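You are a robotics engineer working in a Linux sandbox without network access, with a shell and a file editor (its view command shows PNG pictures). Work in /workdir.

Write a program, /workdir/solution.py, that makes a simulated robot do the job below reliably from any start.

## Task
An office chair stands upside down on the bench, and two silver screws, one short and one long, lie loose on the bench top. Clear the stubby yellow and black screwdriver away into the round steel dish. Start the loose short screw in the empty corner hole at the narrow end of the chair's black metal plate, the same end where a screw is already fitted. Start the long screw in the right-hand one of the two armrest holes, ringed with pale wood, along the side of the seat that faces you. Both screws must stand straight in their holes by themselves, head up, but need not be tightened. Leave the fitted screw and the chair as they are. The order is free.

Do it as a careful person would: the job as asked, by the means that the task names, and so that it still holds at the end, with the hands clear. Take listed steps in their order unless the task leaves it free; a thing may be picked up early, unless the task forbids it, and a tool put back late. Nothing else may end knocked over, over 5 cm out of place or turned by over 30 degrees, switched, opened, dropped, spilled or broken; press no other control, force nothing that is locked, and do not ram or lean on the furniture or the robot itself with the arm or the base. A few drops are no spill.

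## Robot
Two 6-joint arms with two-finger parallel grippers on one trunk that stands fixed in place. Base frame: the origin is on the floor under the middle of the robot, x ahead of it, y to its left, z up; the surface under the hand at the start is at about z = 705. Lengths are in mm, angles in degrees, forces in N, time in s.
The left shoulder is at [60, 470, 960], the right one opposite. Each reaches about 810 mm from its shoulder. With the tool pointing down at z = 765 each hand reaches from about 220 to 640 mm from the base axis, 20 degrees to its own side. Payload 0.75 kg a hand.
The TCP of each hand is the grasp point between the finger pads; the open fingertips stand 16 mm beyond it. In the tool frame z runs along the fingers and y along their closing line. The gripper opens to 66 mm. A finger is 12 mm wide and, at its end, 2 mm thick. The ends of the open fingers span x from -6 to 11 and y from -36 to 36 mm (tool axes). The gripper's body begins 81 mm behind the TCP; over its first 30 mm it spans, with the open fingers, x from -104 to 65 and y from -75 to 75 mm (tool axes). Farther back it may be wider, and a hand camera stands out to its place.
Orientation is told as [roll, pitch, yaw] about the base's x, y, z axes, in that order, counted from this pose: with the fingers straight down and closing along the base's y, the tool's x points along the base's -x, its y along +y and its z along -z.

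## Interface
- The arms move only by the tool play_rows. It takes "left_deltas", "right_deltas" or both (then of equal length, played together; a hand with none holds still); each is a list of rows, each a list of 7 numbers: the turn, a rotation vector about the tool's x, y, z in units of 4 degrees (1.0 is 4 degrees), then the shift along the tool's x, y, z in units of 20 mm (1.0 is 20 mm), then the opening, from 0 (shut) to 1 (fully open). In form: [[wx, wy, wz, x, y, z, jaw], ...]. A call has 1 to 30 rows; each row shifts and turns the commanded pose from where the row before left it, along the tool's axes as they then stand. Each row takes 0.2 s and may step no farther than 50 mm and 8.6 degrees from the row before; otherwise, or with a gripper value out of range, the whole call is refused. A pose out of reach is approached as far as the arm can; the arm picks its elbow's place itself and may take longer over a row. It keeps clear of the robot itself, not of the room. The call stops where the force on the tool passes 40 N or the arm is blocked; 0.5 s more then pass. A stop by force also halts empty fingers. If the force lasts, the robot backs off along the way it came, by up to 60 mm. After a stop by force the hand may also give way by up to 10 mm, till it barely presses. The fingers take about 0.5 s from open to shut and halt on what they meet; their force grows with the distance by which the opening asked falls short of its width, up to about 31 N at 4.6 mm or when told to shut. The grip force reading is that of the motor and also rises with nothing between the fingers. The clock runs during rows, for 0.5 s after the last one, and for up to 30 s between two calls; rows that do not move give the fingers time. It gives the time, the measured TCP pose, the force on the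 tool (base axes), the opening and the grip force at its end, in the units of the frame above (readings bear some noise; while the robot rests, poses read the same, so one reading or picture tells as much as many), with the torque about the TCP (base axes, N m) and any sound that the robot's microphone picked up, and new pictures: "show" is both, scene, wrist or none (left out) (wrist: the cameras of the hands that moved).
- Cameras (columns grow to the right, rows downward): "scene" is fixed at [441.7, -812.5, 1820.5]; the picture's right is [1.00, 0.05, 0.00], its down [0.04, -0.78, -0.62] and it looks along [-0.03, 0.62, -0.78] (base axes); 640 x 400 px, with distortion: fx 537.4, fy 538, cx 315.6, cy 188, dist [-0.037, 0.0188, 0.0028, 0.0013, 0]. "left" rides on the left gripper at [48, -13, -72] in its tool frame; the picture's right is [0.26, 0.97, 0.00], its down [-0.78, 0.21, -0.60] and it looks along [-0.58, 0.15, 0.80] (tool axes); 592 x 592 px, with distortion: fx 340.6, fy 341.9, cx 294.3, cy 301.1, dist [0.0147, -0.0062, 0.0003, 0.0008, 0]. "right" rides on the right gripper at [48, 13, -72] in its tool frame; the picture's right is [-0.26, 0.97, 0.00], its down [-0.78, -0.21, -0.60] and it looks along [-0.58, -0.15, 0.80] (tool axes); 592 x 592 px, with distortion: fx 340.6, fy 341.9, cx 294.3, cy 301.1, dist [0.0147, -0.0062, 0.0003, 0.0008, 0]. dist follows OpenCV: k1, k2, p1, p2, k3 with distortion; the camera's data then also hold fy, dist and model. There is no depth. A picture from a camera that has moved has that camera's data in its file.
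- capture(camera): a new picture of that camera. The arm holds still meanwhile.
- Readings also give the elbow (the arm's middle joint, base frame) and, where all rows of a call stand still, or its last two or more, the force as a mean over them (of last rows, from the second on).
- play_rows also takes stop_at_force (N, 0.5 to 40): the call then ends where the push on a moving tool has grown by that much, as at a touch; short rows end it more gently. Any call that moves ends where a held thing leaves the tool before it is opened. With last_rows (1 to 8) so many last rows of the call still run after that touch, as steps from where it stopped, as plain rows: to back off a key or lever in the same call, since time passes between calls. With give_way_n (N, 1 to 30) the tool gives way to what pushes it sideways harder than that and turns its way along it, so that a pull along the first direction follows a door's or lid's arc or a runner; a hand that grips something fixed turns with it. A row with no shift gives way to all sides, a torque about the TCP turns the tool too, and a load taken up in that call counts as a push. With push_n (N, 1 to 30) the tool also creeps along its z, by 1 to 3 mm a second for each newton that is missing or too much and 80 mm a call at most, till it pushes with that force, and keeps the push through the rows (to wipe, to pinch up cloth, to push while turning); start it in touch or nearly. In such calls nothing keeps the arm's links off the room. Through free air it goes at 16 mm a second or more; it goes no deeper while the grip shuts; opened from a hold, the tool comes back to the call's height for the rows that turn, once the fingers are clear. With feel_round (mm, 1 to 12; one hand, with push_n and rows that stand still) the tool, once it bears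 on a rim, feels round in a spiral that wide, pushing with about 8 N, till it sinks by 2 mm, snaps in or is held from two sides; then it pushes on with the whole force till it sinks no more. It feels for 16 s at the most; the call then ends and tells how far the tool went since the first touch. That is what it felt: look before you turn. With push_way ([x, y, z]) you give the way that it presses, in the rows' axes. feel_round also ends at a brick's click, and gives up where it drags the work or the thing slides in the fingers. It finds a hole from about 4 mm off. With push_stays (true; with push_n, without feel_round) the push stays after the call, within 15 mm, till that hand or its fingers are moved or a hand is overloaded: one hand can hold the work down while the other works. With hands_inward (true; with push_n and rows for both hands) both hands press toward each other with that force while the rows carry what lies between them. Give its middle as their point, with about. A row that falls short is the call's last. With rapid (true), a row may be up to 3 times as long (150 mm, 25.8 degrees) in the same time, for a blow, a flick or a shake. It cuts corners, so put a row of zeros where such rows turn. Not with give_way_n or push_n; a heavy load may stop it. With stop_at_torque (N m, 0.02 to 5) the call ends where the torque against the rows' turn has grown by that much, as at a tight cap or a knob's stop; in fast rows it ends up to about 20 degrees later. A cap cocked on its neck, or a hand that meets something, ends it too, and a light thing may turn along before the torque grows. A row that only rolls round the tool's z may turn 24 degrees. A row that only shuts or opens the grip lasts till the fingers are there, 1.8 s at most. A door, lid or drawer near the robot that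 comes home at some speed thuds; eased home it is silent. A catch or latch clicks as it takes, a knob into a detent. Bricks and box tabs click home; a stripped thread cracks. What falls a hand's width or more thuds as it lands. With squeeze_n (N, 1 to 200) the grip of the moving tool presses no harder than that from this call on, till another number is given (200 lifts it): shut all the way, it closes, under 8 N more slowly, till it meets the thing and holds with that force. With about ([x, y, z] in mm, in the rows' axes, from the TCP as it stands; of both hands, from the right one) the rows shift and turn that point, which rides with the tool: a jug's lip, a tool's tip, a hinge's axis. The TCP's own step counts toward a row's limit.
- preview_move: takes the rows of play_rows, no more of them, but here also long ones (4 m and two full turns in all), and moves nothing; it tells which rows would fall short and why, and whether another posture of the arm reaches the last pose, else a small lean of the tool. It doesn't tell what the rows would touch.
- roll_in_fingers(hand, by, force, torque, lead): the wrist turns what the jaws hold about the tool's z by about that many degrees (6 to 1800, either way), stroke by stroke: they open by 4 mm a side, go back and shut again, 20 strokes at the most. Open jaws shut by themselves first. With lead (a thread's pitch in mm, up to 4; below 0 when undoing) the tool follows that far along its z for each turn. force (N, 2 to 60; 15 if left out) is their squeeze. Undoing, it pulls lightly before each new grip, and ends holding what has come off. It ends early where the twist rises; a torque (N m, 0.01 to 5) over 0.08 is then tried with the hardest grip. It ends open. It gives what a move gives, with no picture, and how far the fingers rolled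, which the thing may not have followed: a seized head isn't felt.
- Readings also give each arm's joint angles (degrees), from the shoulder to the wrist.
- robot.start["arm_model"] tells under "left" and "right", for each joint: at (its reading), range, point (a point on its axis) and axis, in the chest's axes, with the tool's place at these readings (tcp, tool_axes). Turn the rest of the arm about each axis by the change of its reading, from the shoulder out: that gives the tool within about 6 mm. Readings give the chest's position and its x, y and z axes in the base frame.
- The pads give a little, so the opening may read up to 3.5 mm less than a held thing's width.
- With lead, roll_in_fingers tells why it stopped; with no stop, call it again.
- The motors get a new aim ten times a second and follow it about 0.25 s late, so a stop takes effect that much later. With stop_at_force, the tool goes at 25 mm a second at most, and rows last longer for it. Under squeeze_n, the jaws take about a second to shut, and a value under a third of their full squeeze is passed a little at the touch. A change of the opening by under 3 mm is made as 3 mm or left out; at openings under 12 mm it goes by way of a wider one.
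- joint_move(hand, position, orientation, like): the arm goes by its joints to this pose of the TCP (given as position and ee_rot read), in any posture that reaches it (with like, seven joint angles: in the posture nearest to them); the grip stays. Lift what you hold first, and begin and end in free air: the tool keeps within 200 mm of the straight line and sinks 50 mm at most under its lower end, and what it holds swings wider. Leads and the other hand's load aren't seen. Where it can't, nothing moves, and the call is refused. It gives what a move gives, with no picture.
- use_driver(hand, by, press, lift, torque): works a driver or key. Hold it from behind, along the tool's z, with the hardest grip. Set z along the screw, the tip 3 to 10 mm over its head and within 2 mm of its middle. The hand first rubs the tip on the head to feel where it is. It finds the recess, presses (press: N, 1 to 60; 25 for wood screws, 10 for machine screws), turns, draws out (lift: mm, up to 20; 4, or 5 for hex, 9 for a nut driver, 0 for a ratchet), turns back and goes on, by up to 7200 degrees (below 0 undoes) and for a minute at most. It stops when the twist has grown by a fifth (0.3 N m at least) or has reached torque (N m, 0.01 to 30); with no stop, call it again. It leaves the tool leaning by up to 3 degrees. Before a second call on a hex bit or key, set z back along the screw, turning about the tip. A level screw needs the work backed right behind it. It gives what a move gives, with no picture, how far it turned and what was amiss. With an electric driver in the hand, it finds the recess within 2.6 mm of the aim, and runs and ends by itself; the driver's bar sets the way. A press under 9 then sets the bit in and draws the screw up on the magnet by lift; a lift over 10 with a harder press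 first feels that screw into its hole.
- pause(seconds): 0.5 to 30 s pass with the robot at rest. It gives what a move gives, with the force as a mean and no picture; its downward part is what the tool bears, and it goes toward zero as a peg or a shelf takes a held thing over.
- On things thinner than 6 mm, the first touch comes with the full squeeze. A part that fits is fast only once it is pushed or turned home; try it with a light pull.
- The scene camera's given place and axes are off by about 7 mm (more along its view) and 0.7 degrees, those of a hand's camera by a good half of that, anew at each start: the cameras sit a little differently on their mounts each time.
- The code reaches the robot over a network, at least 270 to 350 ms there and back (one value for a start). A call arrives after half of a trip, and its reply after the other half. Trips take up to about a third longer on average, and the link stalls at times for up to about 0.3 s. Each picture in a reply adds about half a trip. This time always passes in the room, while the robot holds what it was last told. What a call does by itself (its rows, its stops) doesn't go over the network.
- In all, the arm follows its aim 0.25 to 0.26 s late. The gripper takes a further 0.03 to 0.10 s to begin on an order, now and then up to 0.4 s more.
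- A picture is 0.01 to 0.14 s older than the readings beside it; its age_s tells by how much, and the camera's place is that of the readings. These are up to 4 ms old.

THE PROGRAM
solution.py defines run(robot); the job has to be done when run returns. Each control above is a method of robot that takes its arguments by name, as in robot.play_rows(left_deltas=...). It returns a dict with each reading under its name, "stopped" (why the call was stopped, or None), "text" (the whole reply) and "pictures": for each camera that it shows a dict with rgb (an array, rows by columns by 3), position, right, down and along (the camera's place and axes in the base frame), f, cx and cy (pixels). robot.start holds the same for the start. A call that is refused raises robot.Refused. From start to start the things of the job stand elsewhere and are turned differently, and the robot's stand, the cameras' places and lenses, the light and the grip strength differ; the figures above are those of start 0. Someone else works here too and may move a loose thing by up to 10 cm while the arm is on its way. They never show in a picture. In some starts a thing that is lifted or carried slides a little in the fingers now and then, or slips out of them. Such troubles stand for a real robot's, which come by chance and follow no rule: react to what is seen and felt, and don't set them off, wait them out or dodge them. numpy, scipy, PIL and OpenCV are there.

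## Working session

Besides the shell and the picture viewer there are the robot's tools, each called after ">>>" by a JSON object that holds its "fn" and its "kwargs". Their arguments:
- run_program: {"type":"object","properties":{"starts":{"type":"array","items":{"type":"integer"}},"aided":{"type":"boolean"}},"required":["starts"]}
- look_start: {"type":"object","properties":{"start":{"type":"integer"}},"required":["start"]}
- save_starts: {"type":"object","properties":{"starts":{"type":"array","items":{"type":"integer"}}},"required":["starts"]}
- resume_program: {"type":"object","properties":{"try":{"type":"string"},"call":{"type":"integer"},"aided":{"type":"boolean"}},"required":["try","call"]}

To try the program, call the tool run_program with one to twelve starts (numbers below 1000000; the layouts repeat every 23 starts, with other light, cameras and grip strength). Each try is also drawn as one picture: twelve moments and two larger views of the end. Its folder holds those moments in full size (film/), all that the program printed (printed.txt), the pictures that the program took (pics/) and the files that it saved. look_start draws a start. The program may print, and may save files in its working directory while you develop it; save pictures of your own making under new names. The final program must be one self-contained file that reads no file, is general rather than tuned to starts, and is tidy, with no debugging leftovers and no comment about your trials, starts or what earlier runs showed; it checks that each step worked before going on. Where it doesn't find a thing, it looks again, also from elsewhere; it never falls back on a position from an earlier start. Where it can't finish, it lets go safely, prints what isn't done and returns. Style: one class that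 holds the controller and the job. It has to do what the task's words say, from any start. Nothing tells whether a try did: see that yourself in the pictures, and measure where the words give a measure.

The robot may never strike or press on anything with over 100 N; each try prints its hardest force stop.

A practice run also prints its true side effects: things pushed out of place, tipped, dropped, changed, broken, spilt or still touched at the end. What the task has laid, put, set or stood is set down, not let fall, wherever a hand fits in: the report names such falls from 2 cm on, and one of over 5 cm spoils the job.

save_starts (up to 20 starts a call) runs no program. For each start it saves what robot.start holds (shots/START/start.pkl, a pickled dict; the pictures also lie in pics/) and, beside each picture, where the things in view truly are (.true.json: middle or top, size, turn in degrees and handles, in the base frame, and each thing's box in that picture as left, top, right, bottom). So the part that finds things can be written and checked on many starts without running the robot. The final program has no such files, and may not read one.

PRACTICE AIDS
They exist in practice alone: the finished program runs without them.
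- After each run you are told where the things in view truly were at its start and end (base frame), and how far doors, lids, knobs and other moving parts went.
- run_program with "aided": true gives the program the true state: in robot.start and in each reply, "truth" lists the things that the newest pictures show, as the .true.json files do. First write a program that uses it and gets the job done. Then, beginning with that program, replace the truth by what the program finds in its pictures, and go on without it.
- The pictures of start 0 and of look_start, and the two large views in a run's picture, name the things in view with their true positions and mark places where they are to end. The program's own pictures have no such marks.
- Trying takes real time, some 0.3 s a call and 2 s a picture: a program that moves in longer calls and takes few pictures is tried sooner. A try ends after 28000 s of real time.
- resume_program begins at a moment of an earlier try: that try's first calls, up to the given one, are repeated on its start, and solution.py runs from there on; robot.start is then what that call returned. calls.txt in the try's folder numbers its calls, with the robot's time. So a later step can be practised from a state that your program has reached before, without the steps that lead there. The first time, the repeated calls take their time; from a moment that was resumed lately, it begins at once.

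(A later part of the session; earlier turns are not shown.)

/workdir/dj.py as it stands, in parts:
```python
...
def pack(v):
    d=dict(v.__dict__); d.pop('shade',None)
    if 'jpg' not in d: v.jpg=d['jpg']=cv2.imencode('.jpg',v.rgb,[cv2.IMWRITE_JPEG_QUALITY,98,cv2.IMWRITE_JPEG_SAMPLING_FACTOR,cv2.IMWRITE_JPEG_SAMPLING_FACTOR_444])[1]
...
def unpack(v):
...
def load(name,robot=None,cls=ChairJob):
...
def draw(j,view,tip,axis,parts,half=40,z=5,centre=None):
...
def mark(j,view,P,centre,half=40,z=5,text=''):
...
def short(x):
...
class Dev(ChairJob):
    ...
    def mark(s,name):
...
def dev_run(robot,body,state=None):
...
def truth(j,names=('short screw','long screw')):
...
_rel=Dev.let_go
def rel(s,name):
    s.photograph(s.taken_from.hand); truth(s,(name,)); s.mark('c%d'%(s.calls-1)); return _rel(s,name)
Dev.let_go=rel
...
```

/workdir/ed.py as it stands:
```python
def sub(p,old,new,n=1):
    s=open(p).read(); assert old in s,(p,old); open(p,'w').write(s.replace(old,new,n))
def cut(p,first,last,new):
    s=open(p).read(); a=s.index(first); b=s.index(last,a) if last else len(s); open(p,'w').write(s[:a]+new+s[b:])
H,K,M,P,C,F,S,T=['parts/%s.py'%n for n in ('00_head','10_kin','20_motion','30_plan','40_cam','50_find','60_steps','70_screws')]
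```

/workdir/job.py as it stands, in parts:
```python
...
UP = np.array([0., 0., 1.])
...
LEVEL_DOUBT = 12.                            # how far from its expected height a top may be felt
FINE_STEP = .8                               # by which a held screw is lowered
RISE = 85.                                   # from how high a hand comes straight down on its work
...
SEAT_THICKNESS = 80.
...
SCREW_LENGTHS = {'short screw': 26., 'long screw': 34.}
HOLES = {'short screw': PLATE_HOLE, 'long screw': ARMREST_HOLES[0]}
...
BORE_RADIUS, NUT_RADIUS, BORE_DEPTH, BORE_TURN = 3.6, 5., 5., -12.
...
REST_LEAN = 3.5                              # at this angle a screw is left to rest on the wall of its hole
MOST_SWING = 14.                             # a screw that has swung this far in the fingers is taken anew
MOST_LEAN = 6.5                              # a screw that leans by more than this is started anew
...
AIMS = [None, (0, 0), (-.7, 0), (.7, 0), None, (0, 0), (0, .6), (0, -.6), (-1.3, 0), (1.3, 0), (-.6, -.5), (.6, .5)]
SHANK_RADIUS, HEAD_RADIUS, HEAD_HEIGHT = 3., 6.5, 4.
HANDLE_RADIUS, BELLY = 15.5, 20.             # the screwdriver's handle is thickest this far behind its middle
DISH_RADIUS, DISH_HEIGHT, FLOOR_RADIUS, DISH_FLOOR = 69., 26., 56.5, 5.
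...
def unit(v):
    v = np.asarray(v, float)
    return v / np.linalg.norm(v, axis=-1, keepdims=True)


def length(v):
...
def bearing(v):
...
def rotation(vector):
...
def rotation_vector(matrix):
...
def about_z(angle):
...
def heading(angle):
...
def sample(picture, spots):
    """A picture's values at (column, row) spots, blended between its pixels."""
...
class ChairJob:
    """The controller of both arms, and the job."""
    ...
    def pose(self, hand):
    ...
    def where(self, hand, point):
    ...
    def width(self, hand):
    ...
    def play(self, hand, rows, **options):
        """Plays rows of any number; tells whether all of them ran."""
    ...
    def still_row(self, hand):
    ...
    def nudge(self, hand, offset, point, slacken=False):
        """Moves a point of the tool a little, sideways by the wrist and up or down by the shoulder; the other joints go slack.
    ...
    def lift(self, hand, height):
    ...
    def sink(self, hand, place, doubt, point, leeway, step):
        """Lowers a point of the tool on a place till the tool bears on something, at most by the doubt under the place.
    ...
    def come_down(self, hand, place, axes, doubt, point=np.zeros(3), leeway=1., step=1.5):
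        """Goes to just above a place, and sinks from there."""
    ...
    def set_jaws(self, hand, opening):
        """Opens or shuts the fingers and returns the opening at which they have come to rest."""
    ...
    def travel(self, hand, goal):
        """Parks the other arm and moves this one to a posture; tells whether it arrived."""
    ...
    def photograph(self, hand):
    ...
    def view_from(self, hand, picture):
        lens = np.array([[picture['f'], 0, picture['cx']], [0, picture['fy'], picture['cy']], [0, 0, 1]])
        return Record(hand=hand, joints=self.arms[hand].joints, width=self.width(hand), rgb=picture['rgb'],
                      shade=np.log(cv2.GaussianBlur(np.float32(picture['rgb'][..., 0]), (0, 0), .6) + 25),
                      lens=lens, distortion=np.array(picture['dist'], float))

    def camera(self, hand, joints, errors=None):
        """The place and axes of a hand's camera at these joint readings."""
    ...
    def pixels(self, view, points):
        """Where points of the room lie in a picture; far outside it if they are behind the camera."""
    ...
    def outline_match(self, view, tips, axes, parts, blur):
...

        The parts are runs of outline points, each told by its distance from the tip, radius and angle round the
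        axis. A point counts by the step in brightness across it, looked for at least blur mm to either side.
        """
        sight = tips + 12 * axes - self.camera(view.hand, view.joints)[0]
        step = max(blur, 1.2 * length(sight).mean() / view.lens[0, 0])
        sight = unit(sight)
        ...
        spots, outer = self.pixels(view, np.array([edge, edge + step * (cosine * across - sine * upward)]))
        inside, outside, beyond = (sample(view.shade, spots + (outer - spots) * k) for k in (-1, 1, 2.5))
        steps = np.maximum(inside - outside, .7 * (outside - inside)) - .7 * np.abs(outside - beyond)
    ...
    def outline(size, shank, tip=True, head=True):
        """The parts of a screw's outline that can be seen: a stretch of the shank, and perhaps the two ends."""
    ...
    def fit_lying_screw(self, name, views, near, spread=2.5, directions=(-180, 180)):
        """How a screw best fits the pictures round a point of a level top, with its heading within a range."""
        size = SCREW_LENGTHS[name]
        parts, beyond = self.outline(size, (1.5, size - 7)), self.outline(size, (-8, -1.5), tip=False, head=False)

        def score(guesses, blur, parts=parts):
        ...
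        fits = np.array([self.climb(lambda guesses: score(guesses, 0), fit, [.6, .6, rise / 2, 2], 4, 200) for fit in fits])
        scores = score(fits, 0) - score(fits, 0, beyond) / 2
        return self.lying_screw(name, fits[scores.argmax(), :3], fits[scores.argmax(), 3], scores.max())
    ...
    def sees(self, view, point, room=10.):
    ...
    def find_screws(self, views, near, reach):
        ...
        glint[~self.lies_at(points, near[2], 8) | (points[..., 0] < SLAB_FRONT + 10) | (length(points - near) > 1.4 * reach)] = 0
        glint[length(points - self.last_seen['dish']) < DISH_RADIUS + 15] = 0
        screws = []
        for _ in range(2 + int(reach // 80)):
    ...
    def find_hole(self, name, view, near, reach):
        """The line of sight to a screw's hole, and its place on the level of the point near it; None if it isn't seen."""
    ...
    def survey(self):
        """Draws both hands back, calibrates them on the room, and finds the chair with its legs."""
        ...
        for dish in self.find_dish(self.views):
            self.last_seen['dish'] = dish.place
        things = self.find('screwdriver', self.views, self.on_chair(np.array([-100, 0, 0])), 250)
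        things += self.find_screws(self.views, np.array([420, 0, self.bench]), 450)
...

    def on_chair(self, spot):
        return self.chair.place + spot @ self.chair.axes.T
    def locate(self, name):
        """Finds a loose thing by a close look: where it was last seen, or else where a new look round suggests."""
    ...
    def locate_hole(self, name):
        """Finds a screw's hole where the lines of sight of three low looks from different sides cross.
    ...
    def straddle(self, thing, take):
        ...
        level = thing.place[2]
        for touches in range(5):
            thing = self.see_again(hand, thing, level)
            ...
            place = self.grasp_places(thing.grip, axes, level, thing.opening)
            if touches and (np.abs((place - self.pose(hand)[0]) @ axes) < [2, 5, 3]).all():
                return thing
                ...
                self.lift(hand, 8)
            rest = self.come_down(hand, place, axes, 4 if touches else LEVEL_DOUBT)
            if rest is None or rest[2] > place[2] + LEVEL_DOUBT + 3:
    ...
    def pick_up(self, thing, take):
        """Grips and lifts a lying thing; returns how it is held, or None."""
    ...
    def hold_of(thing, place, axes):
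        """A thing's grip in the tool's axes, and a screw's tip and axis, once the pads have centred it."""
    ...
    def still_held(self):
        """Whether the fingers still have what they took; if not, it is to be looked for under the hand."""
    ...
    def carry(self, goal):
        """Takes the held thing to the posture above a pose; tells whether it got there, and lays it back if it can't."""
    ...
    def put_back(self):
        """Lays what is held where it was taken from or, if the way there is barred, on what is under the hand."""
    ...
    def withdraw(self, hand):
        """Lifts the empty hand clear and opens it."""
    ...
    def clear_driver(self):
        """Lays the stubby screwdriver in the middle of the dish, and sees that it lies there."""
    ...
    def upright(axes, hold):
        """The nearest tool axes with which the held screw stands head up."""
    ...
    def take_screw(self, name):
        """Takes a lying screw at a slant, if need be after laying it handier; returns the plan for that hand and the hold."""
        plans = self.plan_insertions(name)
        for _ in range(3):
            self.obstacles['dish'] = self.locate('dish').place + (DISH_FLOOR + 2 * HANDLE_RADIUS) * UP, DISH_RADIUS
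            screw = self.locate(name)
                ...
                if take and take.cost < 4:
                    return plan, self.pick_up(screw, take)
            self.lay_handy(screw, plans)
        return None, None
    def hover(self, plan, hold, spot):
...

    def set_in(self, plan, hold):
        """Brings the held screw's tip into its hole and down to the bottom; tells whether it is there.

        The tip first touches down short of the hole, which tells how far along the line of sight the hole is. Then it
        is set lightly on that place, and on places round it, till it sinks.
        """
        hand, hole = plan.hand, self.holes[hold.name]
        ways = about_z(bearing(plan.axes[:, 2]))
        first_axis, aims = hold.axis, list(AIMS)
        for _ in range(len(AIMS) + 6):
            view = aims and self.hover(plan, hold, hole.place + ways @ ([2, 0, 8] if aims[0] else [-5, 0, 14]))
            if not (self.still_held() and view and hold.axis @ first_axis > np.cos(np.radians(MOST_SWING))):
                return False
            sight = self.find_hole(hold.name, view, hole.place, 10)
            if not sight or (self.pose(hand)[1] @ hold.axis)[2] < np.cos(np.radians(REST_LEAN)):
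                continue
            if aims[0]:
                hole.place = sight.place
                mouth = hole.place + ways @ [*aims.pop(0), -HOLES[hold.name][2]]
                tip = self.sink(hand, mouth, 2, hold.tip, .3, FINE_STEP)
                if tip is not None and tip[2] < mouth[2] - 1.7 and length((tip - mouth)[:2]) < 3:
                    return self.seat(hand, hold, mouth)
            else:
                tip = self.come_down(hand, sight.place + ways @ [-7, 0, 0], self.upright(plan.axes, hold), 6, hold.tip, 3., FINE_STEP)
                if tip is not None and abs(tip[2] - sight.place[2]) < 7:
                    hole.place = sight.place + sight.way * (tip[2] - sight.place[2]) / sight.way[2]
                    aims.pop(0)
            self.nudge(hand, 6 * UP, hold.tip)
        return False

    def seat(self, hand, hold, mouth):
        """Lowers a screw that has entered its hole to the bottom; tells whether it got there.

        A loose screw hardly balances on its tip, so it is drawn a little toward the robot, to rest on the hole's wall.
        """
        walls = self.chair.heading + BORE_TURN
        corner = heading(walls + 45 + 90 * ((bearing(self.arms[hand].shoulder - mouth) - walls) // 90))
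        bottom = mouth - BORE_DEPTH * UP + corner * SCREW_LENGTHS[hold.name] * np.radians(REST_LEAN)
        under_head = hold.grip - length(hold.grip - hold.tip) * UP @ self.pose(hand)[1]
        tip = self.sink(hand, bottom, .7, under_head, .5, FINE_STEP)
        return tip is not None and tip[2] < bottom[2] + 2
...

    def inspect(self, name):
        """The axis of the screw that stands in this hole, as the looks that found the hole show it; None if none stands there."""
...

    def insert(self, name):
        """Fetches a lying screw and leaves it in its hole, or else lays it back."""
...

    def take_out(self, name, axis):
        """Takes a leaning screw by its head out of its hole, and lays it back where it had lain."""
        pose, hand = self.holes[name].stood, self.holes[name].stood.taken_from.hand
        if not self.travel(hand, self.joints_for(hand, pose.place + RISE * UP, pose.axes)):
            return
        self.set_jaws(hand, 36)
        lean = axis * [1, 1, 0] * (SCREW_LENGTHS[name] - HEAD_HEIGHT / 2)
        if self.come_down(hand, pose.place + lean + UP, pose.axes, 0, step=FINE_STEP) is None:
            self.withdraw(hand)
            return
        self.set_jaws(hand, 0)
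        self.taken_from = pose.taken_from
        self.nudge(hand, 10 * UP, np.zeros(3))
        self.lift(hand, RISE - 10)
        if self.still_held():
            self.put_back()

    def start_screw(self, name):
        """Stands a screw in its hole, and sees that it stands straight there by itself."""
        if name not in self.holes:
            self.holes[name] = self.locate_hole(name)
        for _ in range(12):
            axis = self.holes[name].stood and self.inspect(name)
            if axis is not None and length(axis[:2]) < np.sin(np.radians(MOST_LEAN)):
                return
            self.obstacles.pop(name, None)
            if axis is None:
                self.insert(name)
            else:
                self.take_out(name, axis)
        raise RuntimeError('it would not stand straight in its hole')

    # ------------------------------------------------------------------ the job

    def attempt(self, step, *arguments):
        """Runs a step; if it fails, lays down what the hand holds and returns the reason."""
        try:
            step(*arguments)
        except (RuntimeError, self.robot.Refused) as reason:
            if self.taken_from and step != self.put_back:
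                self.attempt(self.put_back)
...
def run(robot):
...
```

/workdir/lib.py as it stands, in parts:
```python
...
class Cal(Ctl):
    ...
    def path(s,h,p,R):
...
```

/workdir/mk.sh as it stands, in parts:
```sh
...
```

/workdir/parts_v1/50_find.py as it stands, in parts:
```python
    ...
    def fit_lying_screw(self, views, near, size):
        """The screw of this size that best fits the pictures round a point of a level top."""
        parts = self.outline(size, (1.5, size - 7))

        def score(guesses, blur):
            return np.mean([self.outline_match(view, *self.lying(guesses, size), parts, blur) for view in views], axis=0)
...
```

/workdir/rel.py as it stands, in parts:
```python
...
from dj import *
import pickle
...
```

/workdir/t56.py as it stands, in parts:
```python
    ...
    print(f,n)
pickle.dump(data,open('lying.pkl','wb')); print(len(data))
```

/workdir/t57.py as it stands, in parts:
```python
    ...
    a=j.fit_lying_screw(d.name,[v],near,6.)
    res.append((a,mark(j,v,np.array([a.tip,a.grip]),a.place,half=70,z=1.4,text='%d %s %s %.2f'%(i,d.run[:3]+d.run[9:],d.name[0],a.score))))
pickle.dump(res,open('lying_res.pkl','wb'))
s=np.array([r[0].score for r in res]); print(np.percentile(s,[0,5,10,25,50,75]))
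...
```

View /workdir/v.png

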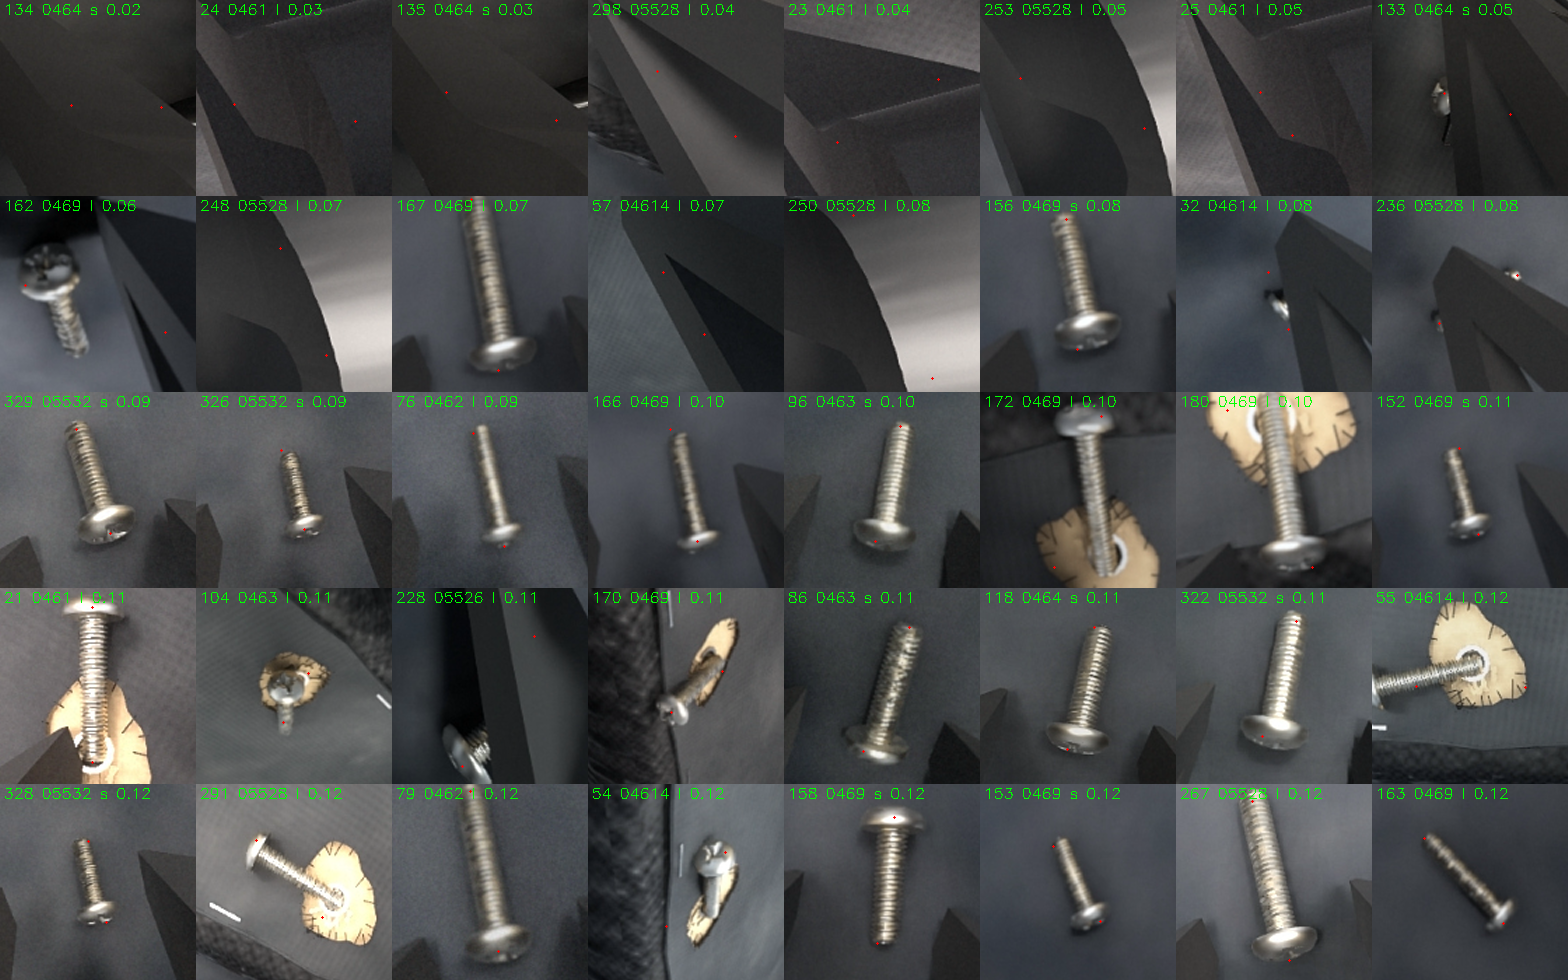

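```bash
cd /workdir; cat > t58.py <<'E'
from dj import *
data=pickle.load(open('lying.pkl','rb')); j=ChairJob.__new__(ChairJob)
def fg(rgb):
    sm=cv2.GaussianBlur(np.float32(rgb),(0,0),.8)
    bg=cv2.resize(cv2.medianBlur(cv2.resize(rgb,None,fx=.25,fy=.25,interpolation=cv2.INTER_AREA),19),rgb.shape[:2])
    d=np.log((sm+25)/(bg+25.))
    warm=cv2.GaussianBlur(d[...,0]-d[...,2],(0,0),.8)
    g=np.log(sm.mean(2)+25); fine=np.abs(g-cv2.GaussianBlur(g,(0,0),1.2)); fine=cv2.GaussianBlur(fine,(0,0),1.)
    return d.mean(2),warm,fine
rows=[]
for i in [326,76,156,329,96,86,167,21]:
    d=data[i]; j.arms=d.arms; v=unpack(Record(**d.view.__dict__)); j.arms[v.hand].errors=v.errors
    res=pickle.load(open('lying_res.pkl','rb'))[i][0]
    c=j.pixels(v,res.place).astype(int); sl=np.s_[max(c[1]-80,0):max(c[1]-80,0)+160,c[0]-45:c[0]+45]
    a,b,f=fg(v.rgb)
    t=lambda x: np.repeat(np.uint8(np.clip(x[sl],0,255))[...,None],3,2)
    rows.append(np.vstack([v.rgb[sl][...,::-1],t(128+400*a),t(128+700*b),t(6000*f)]))
cv2.imwrite('v.png',cv2.resize(np.hstack(rows),None,fx=2,fy=2,interpolation=cv2.INTER_CUBIC))
E
python3 t58.py
```

```text
(no output)
```

View /workdir/v.png

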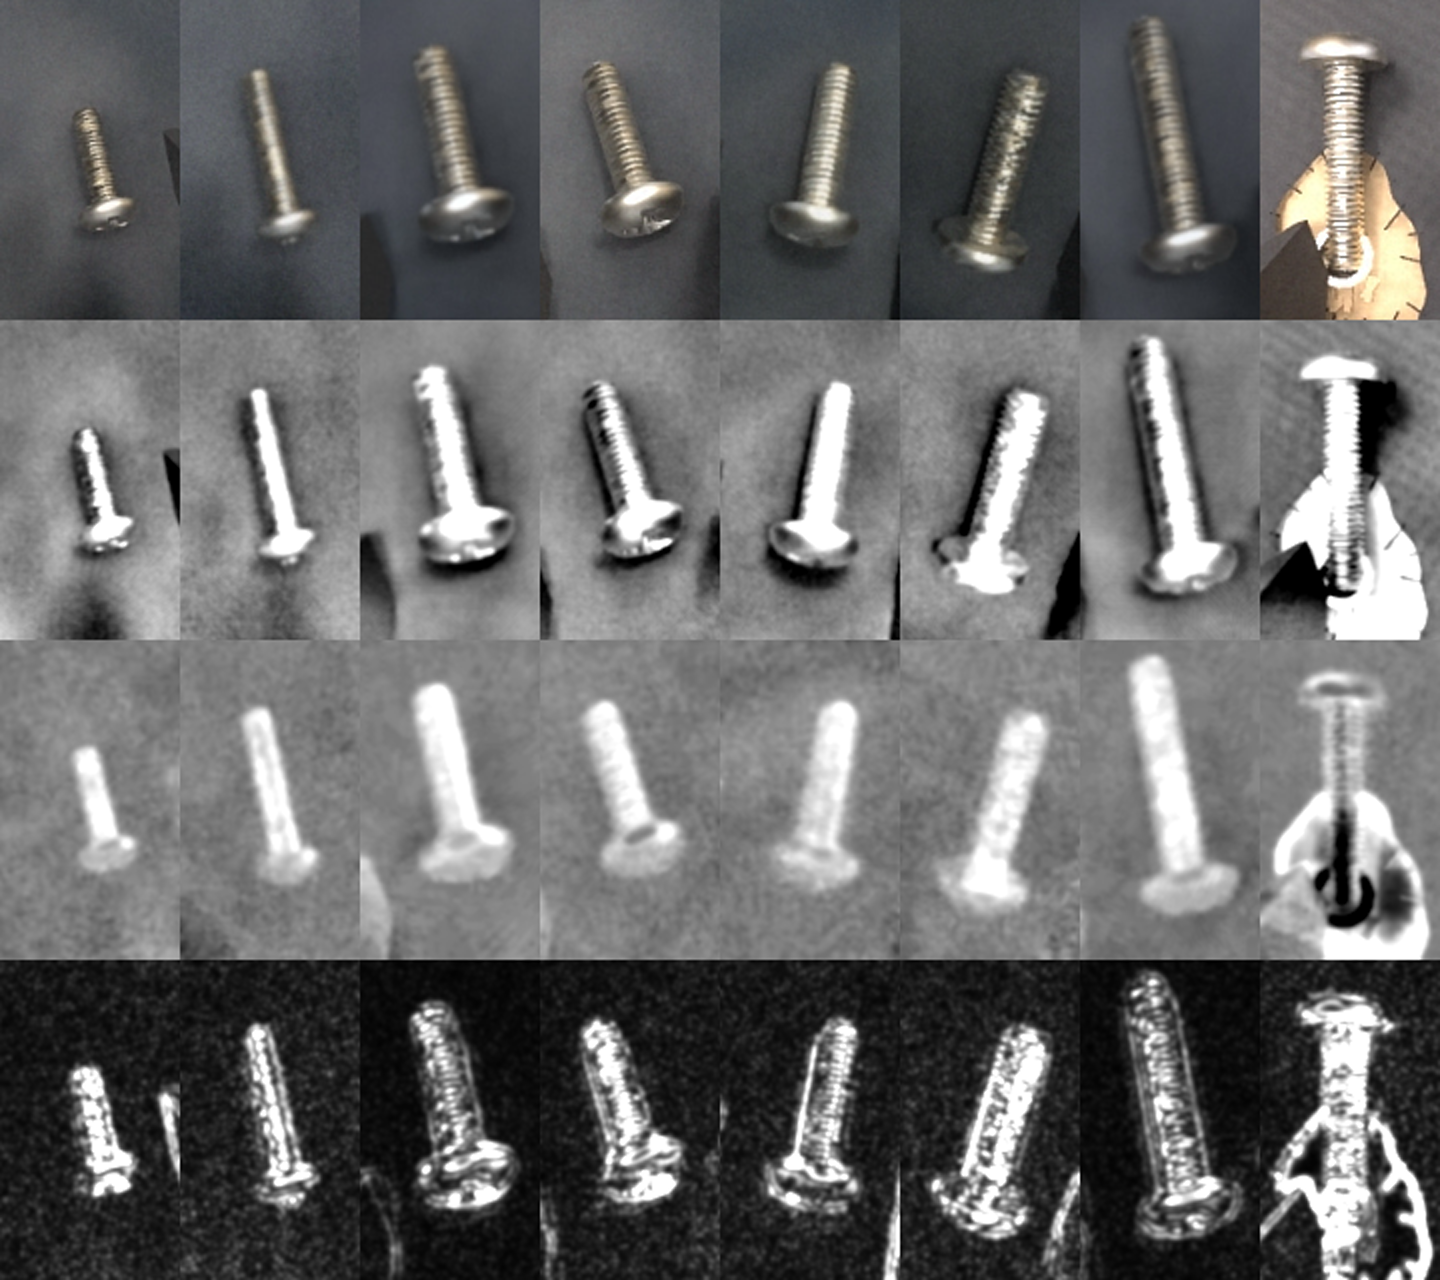

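```bash
cd /workdir; cat > t59.py <<'E'
from dj import *
data=pickle.load(open('lying.pkl','rb')); j=ChairJob.__new__(ChairJob); j.random=np.random.default_rng(0); res=[]
def chan(rgb,w=.25,k=2.5,off=12):
    L=np.log(cv2.GaussianBlur(np.float32(rgb),(0,0),.9)+off)
    return k*(L[...,0]-L[...,2])+w*L[...,1]
for i,d in enumerate(data):
    j.arms=d.arms; j.chair=d.chair; j.bench=d.bench; j.last_seen=d.last_seen; v=unpack(Record(**d.view.__dict__)); j.arms[v.hand].errors=v.errors
    if not j.sees(v,d.c,12): continue
    v.shade=chan(v.rgb,*eval(sys.argv[1]))
    near=np.r_[d.c[:2],705 if d.c[2]<750 else 785]
    a=j.fit_lying_screw(d.name,[v],near,6.); size=SCREW_LENGTHS[d.name]
    im=draw(j,v,a.tip,a.axis,j.outline(size,(1.5,size-7))[:,::3],half=70,z=1.4); cv2.putText(im,'%d %s %s %.2f'%(i,d.run[:3]+d.run[9:],d.name[0],a.score),(3,14),0,.5,(0,255,0))
    res.append((a,im,d.c[2]<750))
s=np.array([r[0].score for r in res]); b=np.array([r[2] for r in res]); print(np.percentile(s[b],[0,5,10,25,50,75]),np.percentile(s[~b],[0,5,10,25,50,75]),len(s))
o=np.argsort(s)[:40]
cv2.imwrite('v.png',np.vstack([np.hstack([res[i][1] for i in o[k:k+8]]) for k in range(0,40,8)]))
E
python3 t59.py "(0,)" & python3 t59.py "(.5,)"; wait;  python3 t59.py "(.25,)"
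```

```text
[0.09 0.1  0.11 0.12 0.14 0.16] [0.06 0.07 0.08 0.09 0.1  0.13] 273
[0.13 0.17 0.17 0.2  0.24 0.3 ] [0.1  0.11 0.12 0.13 0.14 0.17] 273
[0.12 0.14 0.14 0.16 0.19 0.23] [0.07 0.08 0.09 0.1  0.12 0.13] 273
```

View /workdir/v.png

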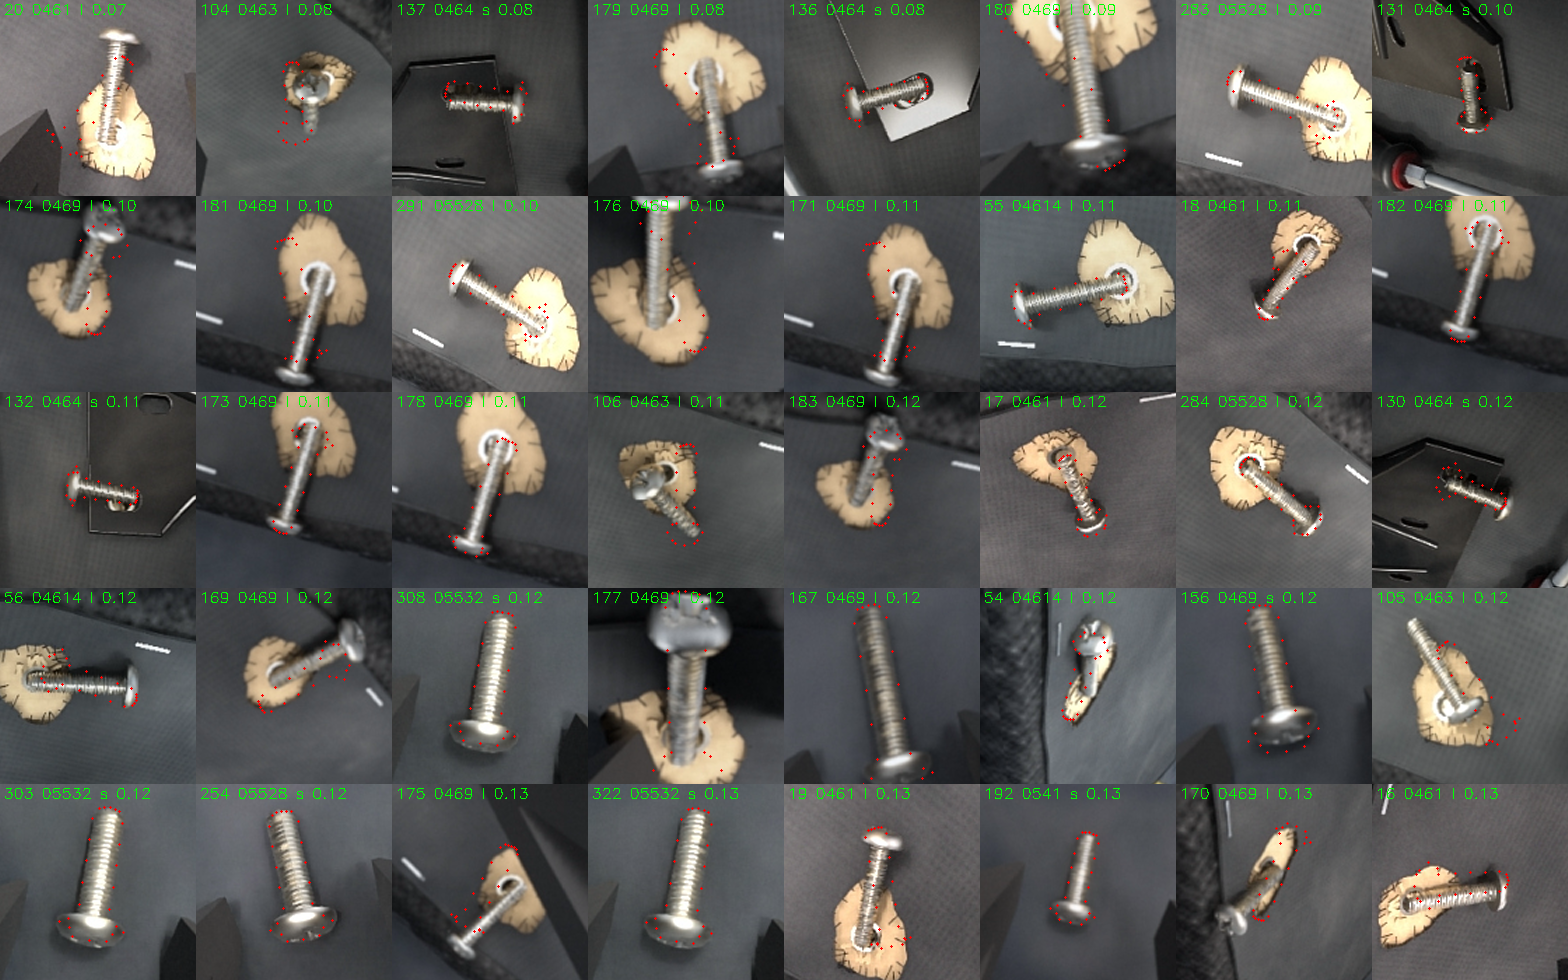

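```bash
cd /workdir; cat > solution.py <<'E'
import sys; sys.path.insert(0,'/workdir')
from rel import *
ST='/workdir/runs/055_start28/at_c405.pkl'
def body(j):
    j.calls=406; h,arm,say=setup(j,ST)
    say('held'); place,axes=j.pose(h)
    for n in (15,8,4,2):
        j.play(h,[j.still_row(h)]*5,squeeze_n=n); say('squeeze %d'%n)
    print(j.reply['text'])
    for w in (15,20,36):
        j.set_jaws(h,w); say('jaws %d'%w)
    j.play(h,[j.still_row(h)]*1,squeeze_n=3); j.set_jaws(h,0); say('shut'); j.set_jaws(h,0); say('shut')
    j.play(h,[j.still_row(h)]*3,squeeze_n=200); say('hard')
def run(robot): dev_run(robot,body,state=ST)
E
```

```text
(no output)
```

>>> {"fn": "resume_program", "kwargs": {"try": "055_start28", "call": 405, "aided": true}}

```text
start 28: the program ran to its end; ended at 766 s after 22 calls; force stops 1, the hardest at 40 N; side effects: screw short is still touched; picture: runs/058_start28/film.png
truly, at the start (base frame, mm): stubby screwdriver middle [396.0, -191.0, 801.0], turned -62.0 degrees; screw dish middle [223.0, -42.0, 718.0], turned 61.0 degrees; short screw middle [447.0, 74.0, 710.0], turned -45.0 degrees; near left plate hole top [581.0, -184.0, 780.0], turned -147.0 degrees; long screw middle [368.0, 37.0, 710.0], turned -135.0 degrees; near right armrest hole top [385.0, -194.0, 780.0], turned -147.0 degrees; castor middle [354.0, -70.0, 1167.0], turned -148.0 degrees; gas lift middle [547.0, -302.0, 1061.0], slid to -0.0 (shut -100.0, open 0.0); five-star base middle [547.0, -302.0, 1120.0], turned to -0.5 degrees (shut 0.0, open 360.0); tension knob middle [494.0, -354.0, 852.0], turned to 360.0 degrees (shut 0.0, open 1440.0); tilt housing middle [542.0, -307.0, 840.0], turned to -0.0 degrees (shut 0.0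, open 12.0); tilt mechanism middle [551.0, -297.0, 803.0], turned -135.0 degrees; height lever middle [633.0, -353.0, 845.0], turned to -0.0 degrees (shut 0.0, open 12.0); chair seat middle [569.0, -305.0, 745.0], turned -147.0 degrees; short screw middle [664.0, -268.0, 779.0], turned -127.0 degrees; red screwdriver middle [663.0, -177.0, 800.0], turned 129.0 degrees
truly, at the end (base frame, mm): stubby screwdriver middle [220.0, -49.0, 726.0], turned -47.0 degrees; screw dish middle [223.0, -42.0, 718.0], turned 61.0 degrees; short screw middle [579.0, -190.0, 793.0], turned 130.0 degrees; near left plate hole top [581.0, -185.0, 780.0], turned -147.0 degrees; long screw middle [368.0, 37.0, 710.0], turned -135.0 degrees; near right armrest hole top [385.0, -195.0, 780.0], turned -147.0 degrees; tilt mechanism middle [551.0, -297.0, 803.0], turned -135.0 degrees; chair seat middle [569.0, -305.0, 745.0], turned -147.0 degrees; short screw middle [664.0, -268.0, 779.0], turned -127.0 degrees; tilt housing middle [542.0, -307.0, 840.0], turned to -0.0 degrees (shut 0.0, open 12.0); red screwdriver middle [663.0, -178.0, 800.0], turned 129.0 degrees; height lever middle [633.0, -353.0, 845.0], turned to -0.0 degrees (shut 0.0, open 12.0); tension knob middle [494.0, -355.0, 852.0], turned to 360.0 degrees (shut 0.0, open 1440.0); gas lift middle [547.0, -302.0, 1061.0], slid to -0.1 (shut -100.0, open 0.0); five-star base middle [547.0, -302.0, 1120.0], turned to -0.5 degrees (shut 0.0, open 360.0); castor middle [354.0, -70.0, 1167.0], turned -148.0 degrees
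truly, parts that move: gas lift slides from -100 (shut) to 0 (open) mm: -0 at the start, -0.1 to -0 on the way, -0.1 at the end; five-star base turns from 0 (shut) to 360 (open) degrees: -0.5 at the start, -0.5 to -0.5 on the way, -0.5 at the end; tension knob turns from 0 (shut) to 1440 (open) degrees: 360 at the start, 360 to 360 on the way, 360 at the end; tilt housing turns from 0 (shut) to 12 (open) degrees: -0 at the start, -0 to -0 on the way, -0 at the end; height lever turns from 0 (shut) to 12 (open) degrees: -0 at the start, -0 to -0 on the way, -0 at the end
66 s
```

```bash
cd /workdir; grep -v set_jaws runs/058_start28/log.txt | cut -c1-200
```

```text
held 406 w 11.5 F 28.0 [-0.07,-0.07,0.] lead [-0.05  1.2  -0.68  1.25  0.81 -0.82] [([579.0, -185.0, 793.0], 2)]
squeeze 15 408 w 11.8 F 14.4 [-0.08,-0.21,0.] lead [-0.05  1.24 -0.75  1.27  0.83 -0.85] [([579.0, -185.0, 793.0], 3)]
squeeze 8 410 w 12.2 F 8.9 [-0.14,-0.28,-0.19] lead [-0.05  1.29 -0.9   1.32  0.96 -0.88] [([579.0, -185.0, 793.0], 3)]
squeeze 4 412 w 12.5 F 4.3 [-0.59,-0.53,-1.09] lead [-0.05  1.32 -1.04  1.15  1.1  -0.92] [([579.0, -185.0, 793.0], 3)]
squeeze 2 414 w 12.5 F 4.2 [-0.67,-0.59,-1.38] lead [-0.03  1.34 -1.08  1.06  1.17 -0.91] [([579.0, -185.0, 793.0], 3)]
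clock: 745.5
left_position: [107.6, 316.0, 1030.7]
left_ee_rot: [0.2, 1.6, -72.8]
left_ft_force: [-0.4, -0.7, -0.7]
left_mean force: [-0.18, 0.2, 0.03]
left_torque: [-0.03, 0.0, 0.0]
left_width: 65.6
left_grasp_force: 0.0
left_joint angles: [73.1, -37.0, 0.0, 128.0, -0.2, 90.6, 0.3]
left_elbow: [21.0, 597.0, 1235.0]
right_position: [571.8, -174.1, 813.1]
right_ee_rot: [6.4, -47.6, -47.8]
right_ft_force: [4.8, 3.7, 5.7]
right_mean force: [4.24, 3.12, 4.08]
right_torque: [-0.09, -0.13, -0.06]
right_width: 12.5
right_grasp_force: 4.2
right_joint angles: [44.5, 57.0, 0.0, 57.8, -52.1, 69.2, 111.0]
right_elbow: [262.9, -271.1, 1073.0]
right joints allow a turn about the tool's z of: [60.0, -280.0]
chest position: [-0.0, -0.0, 960.1]
chest axes: [[1.0, 0.0, 0.0], [0.0, 1.0, -0.0001], [0.0, 0.0001, 1.0]]
jaws 15 416 w 18.9 F 2.0 [-2.3,-3.1,-5.] lead [-0.05  1.05 -0.95  0.26  0.66 -0.46] [([579.0, -185.0, 793.0], 4)]
jaws 20 418 w 18.9 F 1.6 [-2.2,-3.2,-5.2] lead [-0.04  1.11 -1.1   0.31  0.8  -0.48] [([579.0, -185.0, 793.0], 4)]
jaws 36 420 w 34.9 F 0.0 [-0.7,-1.2,-3.] lead [ 0.01  1.17 -0.99  0.87  1.07 -0.55] [([580.0, -186.0, 793.0], 6)]
shut 423 w 7.4 F 1.5 [-4.4,-3.2,-5.9] lead [-0.22  0.98 -0.89 -0.03  0.5  -0.43] [([580.0, -188.0, 792.0], 19)]
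shut 425 w 7.4 F 1.8 [-4.4,-3.2,-6.] lead [-0.24  0.94 -0.88  0.07  0.46 -0.5 ] [([580.0, -188.0, 792.0], 20)]
!!STOP stopped in row 2 (right hand): the force on the tool passed its limit at 40 N (the readings are from after the stop); the commanded pose is now the measured one
hard 427 w 0.0 F 9.4 [-6.4,-3.1,-6.3] lead [ 0.    0.06 -0.12  0.04  0.11  0.01] [([579.0, -190.0, 793.0], 31)]
```

```bash
cd /workdir; cp -r parts parts_v55; python3 - <<'E'
from ed import *
# colour channel for screws on the bench
sub(C,"""        return Record(hand=hand, joints=self.arms[hand].joints, width=self.width(hand), rgb=picture['rgb'],
                      shade=np.log(cv2.GaussianBlur(np.float32(picture['rgb'][..., 0]), (0, 0), .6) + 25),
                      lens=lens, distortion=np.array(picture['dist'], float))""",
"""        colours = np.float32(picture['rgb'])
        return Record(hand=hand, joints=self.arms[hand].joints, width=self.width(hand), rgb=picture['rgb'],
                      shade=np.log(cv2.GaussianBlur(colours[..., 0], (0, 0), .6) + 25),
                      warmth=np.log(cv2.GaussianBlur(colours, (0, 0), .9) + 12) @ np.float32([2.5, .4, -2.5]),
                      lens=lens, distortion=np.array(picture['dist'], float))""")
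sub(F,"""        axis. A point counts by the step in brightness across it, looked for at least blur mm to either side.
""","""        axis. A point counts by the step across it, looked for at least blur mm to either side: a step in brightness
        or, on the bluish bench, in colour.
""")
sub(F,"        sight = tips + 12 * axes - self.camera(view.hand, view.joints)[0]\n","        picture = view.warmth if tips[..., 2].mean() < self.bench + SEAT_THICKNESS / 2 else view.shade\n        sight = tips + 12 * axes - self.camera(view.hand, view.joints)[0]\n")
sub(F,"(sample(view.shade, spots + (outer - spots) * k)","(sample(picture, spots + (outer - spots) * k)")
sub(F,"""        parts, beyond = self.outline(size, (1.5, size - 7)), self.outline(size, (-8, -1.5), tip=False, head=False)
""","""        parts = self.outline(size, (1.5, size - 7))
        beyond = [self.outline(size, shank, tip=False, head=False) for shank in ((-9, -2), (size + 2, size + 9))]
""")
sub(F,"score(fits, 0) - score(fits, 0, beyond) / 2","score(fits, 0) - .7 * np.max([score(fits, 0, end) for end in beyond], axis=0)")
sub(F,"""        glint[length(points - self.last_seen['dish']) < DISH_RADIUS + 15] = 0
""","""        for top, radius in self.obstacles.values():
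            glint[length((points - top)[..., :2]) < radius + 15] = 0
""")
sub(S,"""            self.last_seen['dish'] = dish.place
""","""            self.note_dish(dish)
""")
sub(S,"""    def on_chair(self, spot):""","""    def note_dish(self, dish):
        self.last_seen['dish'] = dish.place
        self.obstacles['dish'] = dish.place + (DISH_FLOOR + 2 * HANDLE_RADIUS) * UP, DISH_RADIUS

    def on_chair(self, spot):""")
sub(T,"self.obstacles['dish'] = self.locate('dish').place + (DISH_FLOOR + 2 * HANDLE_RADIUS) * UP, DISH_RADIUS","self.note_dish(self.locate('dish'))")
sub(S,"< [2, 5, 3]).all()","< [2, 1.3, 3]).all()")
sub(S,"for touches in range(5):","for touches in range(6):")
sub(S,"rest = self.come_down(hand, place, axes, 4 if touches else LEVEL_DOUBT)","rest = self.come_down(hand, place, axes, 4 if touches else LEVEL_DOUBT, leeway=.7)")

cut(T,"    def set_in(","    def inspect(",'''    def set_in(self, plan, hold):
        """Brings the held screw's tip into its hole; tells whether it is there.

        The tip first touches down short of the hole, which tells how far along the line of sight the hole is. Then it
        is set lightly on that place, and on places round it, till it sinks.
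        """
        hand, hole = plan.hand, self.holes[hold.name]
        ways = about_z(bearing(plan.axes[:, 2]))
        first_axis, aims = hold.axis, list(AIMS)
        for _ in range(len(AIMS) + 6):
            view = aims and self.hover(plan, hold, hole.place + ways @ ([2, 0, 8] if aims[0] else [-5, 0, 14]))
            if not (self.still_held() and view and hold.axis @ first_axis > np.cos(np.radians(MOST_SWING))):
                return False
            sight = self.find_hole(hold.name, view, hole.place, 10)
            if not sight or length(rotation_vector(self.upright(plan.axes, hold) @ self.pose(hand)[1].T)) > MOST_SLOPE:
                continue
            if aims[0]:
                hole.place = sight.place
                mouth = hole.place + ways @ [*aims.pop(0), -HOLES[hold.name][2]]
                tip = self.sink(hand, mouth, 2.2, hold.tip, .3, FINE_STEP)
                if tip is not None and tip[2] < mouth[2] - 2 and length((tip - mouth)[:2]) < 3:
                    return True
            else:
                tip = self.come_down(hand, sight.place + ways @ [-7, 0, 0], self.upright(plan.axes, hold), 6, hold.tip, 3., FINE_STEP)
                if tip is not None and abs(tip[2] - sight.place[2]) < 7:
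                    hole.place = sight.place + sight.way * (tip[2] - sight.place[2]) / sight.way[2]
                    aims.pop(0)
            self.nudge(hand, 6 * UP, hold.tip)
        return False

    def rest_on_wall(self, hand, hold):
        """Draws the head of a screw that hangs in its hole a little toward the robot, as it hardly balances on its tip."""
        hole, walls = self.holes[hold.name], self.chair.heading + BORE_TURN
        corner = heading(walls + 45 + 90 * ((bearing(-self.pose(hand)[1][:, 2]) - walls) // 90))
        goal = hole.place + corner * SCREW_LENGTHS[hold.name] * np.radians(REST_LEAN)
        for _ in range(3):
            miss = (goal - self.where(hand, hold.grip)) * [1, 1, 0]
            if length(miss) < .6:
                return
            self.nudge(hand, miss * min(.7, 1 / length(miss)), hold.grip)
            self.play(hand, [self.still_row(hand)])

    def ease(self, hand):
        """Eases the grip by steps, so that a strain on what it holds ends without a jerk."""
        for squeeze in 14, 8, 4:
            self.play(hand, [self.still_row(hand)] * 4, squeeze_n=squeeze)

    def settle(self, hand, hold):
        self.ease(hand)
        self.rest_on_wall(hand, hold)

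    def let_go(self, plan, hold):
        """Opens the fingers on a screw that is in its hole, and draws them back from it."""
        hand, hole = plan.hand, self.holes[hold.name]
        hole.stood = Record(plan=plan, hold=hold, taken_from=self.taken_from)
        self.settle(hand, hold)
        self.set_jaws(hand, 26)
        self.play(hand, [self.still_row(hand)], squeeze_n=200)
        self.lift(hand, 30)
        self.withdraw(hand)
        self.last_seen[hold.name] = hole.place
        self.obstacles[hold.name] = hole.place + (SCREW_LENGTHS[hold.name] - hole.depth) * UP, 2 * HEAD_RADIUS

''')
cut(T,"    def insert(","    # ------------------------------------------------------------------ the job",'''    def take_out(self, name, axis):
        """Takes a leaning screw by its head and lifts it out of its hole; returns the plan for that hand and the hold."""
        hole, reach = self.holes[name], SCREW_LENGTHS[name] - HEAD_HEIGHT / 2
        plan, grip = hole.stood.plan, hole.stood.hold.grip
        across = plan.axes[:, 1]
        axis = unit(axis - across * (axis @ across))
        axes = rotation(np.degrees(np.cross(UP, axis)) / 2) @ plan.axes
        head = hole.place + (2 - hole.depth) * UP + axis * (reach - 2)
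        if not self.travel(plan.hand, plan.entry):
            return None, None
        self.set_jaws(plan.hand, 32)
        if self.come_down(plan.hand, head + UP, axes, 0, grip, step=FINE_STEP) is None:
            self.withdraw(plan.hand)
            return None, None
        place, axes = self.pose(plan.hand)
        hold = self.hold_of(Record(name=name, grip=head, axis=axis), place, axes)
        self.set_jaws(plan.hand, 16)
        self.set_jaws(plan.hand, 0)
        self.taken_from = hole.stood.taken_from
        self.nudge(plan.hand, 10 * UP, grip)
        self.lift(plan.hand, 25)
        return plan, hold if self.still_held() else None

    def start_screw(self, name):
        """Stands a screw in its hole, and sees that it stands straight there by itself."""
        if name not in self.holes:
            self.holes[name] = self.locate_hole(name)
        for _ in range(12):
            axis = self.holes[name].stood and self.inspect(name)
            if axis is not None and length(axis[:2]) < np.sin(np.radians(MOST_LEAN)):
                return
            self.obstacles.pop(name, None)
            plan, hold = self.take_screw(name) if axis is None else self.take_out(name, axis)
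            if hold and self.set_in(plan, hold):
                self.let_go(plan, hold)
            elif self.taken_from:
                self.lift(plan.hand, RISE)
                self.put_back()
        raise RuntimeError('it would not stand straight in its hole')

''')
sub(T,'''"""Takes a lying screw at a slant, if need be after laying it handier; returns the plan for that hand and the hold."""''','''"""Takes a lying screw at a slant, if need be after laying it handier, and carries it to its hole.

        Returns the plan for that hand and the hold, which is None if the screw isn't there.
        """''')
sub(T,"                    return plan, self.pick_up(screw, take)\n","                    hold = self.pick_up(screw, take)\n                    return plan, hold if hold and self.carry(plan) else None\n")
sub(H,"MOST_SWING = 14. ","MOST_SLOPE = 3.                              # a held screw is set down only if it is this near to upright\nMOST_SWING = 14. ")
sub('dj.py',"    return v\nclass Lazy","    if not hasattr(v,'warmth'): v.warmth=np.log(cv2.GaussianBlur(np.float32(v.rgb), (0, 0), .9) + 12) @ np.float32([2.5, .4, -2.5])\n    return v\nclass Lazy")
sub('dj.py',"d.pop('shade',None)","d.pop('shade',None); d.pop('warmth',None)")
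sub('dj.py',"""def rel(s,name):
    s.photograph(s.taken_from.hand); truth(s,(name,)); s.mark('c%d'%(s.calls-1)); return _rel(s,name)""","""def rel(s,plan,hold):
    s.cur=(plan,hold); s.mark('c%d'%(s.calls-1)); return _rel(s,plan,hold)""")
E
sh mk.sh; grep -n "obstacles.pop('dish'" -B3 -A6 job.py; cat > x_rel.py <<'E'
import sys; sys.path.insert(0,'/workdir')
from dj import *
def tr(j,h,name):
    v=j.photograph(h); t=[(t['centre'],t['tilt']) for t in v.truth if t['name']==name and t['centre'][2]>783]
    return t[0] if t else None
def settle(j,h,hold):
    name=hold.name; hole=j.holes[name]; B=about_z(bearing(j.pose(h)[1][:,2])); var='ABC'[j.count%3]; j.count+=1
    def say(tag): print('REL',var,tag,'head',short((j.where(h,hold.grip)-hole.place)@B),'tip',short((j.where(h,hold.tip)-hole.place)@B),tr(j,h,name),flush=True)
    say('in')
    if var=='B': j.rest_on_wall(h,hold)
    j.ease(h)
    if var=='C': j.rest_on_wall(h,hold)
    say('eased'); j.set_jaws(h,26); say('open')
Dev.settle=settle
def body(j):
    j.count=0
    j.survey(); j.clear_driver()
    name='short screw' if j.random.random()<2 and int(abs(j.robot.start['left_position'][0])*10)%2 else 'long screw'
    print('NAME',name)
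    hole=j.holes[name]=j.locate_hole(name); t=time.time()
    for k in range(40):
        if j.calls>1900: break
        try:
            axis=hole.stood and j.inspect(name)
            j.obstacles.pop(name,None)
            plan,hold=j.take_screw(name) if axis is None else j.take_out(name,axis)
            if hold and j.set_in(plan,hold): j.let_go(plan,hold)
            elif j.taken_from: j.lift(plan.hand,RISE); j.put_back()
        except RuntimeError as e: print('ERR',e); break
def run(robot): dev_run(robot,body)
E
python3 - <<'E'
import pickle
for s in range(40):
    try: print(s,int(abs(pickle.load(open('/workdir/shots/%d/start.pkl'%s,'rb'))['left_position'][0])*10)%2,end=' | ')
    except Exception as e: pass
E
```

```text
1118-
1119-    def clear_driver(self):
1120-        """Lays the stubby screwdriver in the middle of the dish, and sees that it lies there."""
1121:        self.obstacles.pop('dish', None)
1122-        for _ in range(8):
1123-            dish, driver = self.locate('dish'), self.locate('screwdriver')
1124-            if length((driver.place + BELLY * heading(driver.heading) - dish.place)[:2]) < DISH_RADIUS / 2:
1125-                return
1126-            directions = np.arange(0., 360, 15)
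1127-            spots = dish.place + (DISH_FLOOR + HANDLE_RADIUS) * UP - .8 * BELLY * heading(directions)
0 1 | 1 1 | 2 1 | 3 1 | 4 1 | 5 0 | 6 0 | 7 0 | 8 0 | 9 0 | 10 0 | 11 0 | 12 1 | 13 1 | 14 1 | 15 1 | 16 1 | 17 0 | 18 0 | 19 1 | 20 0 | 21 0 | 22 0 | 23 1 | 24 1 | 25 0 | 26 1 | 27 1 | 28 1 | 29 0 | 30 0 | 31 1 | 32 0 | 33 0 | 34 1 | 35 0 | 36 0 | 38 1 | 39 0 | 
```

```bash
cd /workdir; sed -i 's/j.calls>1900/j.calls>1300/' x_rel.py; cp x_rel.py solution.py; python3 -c "import solution"
```

```text
(no output)
```

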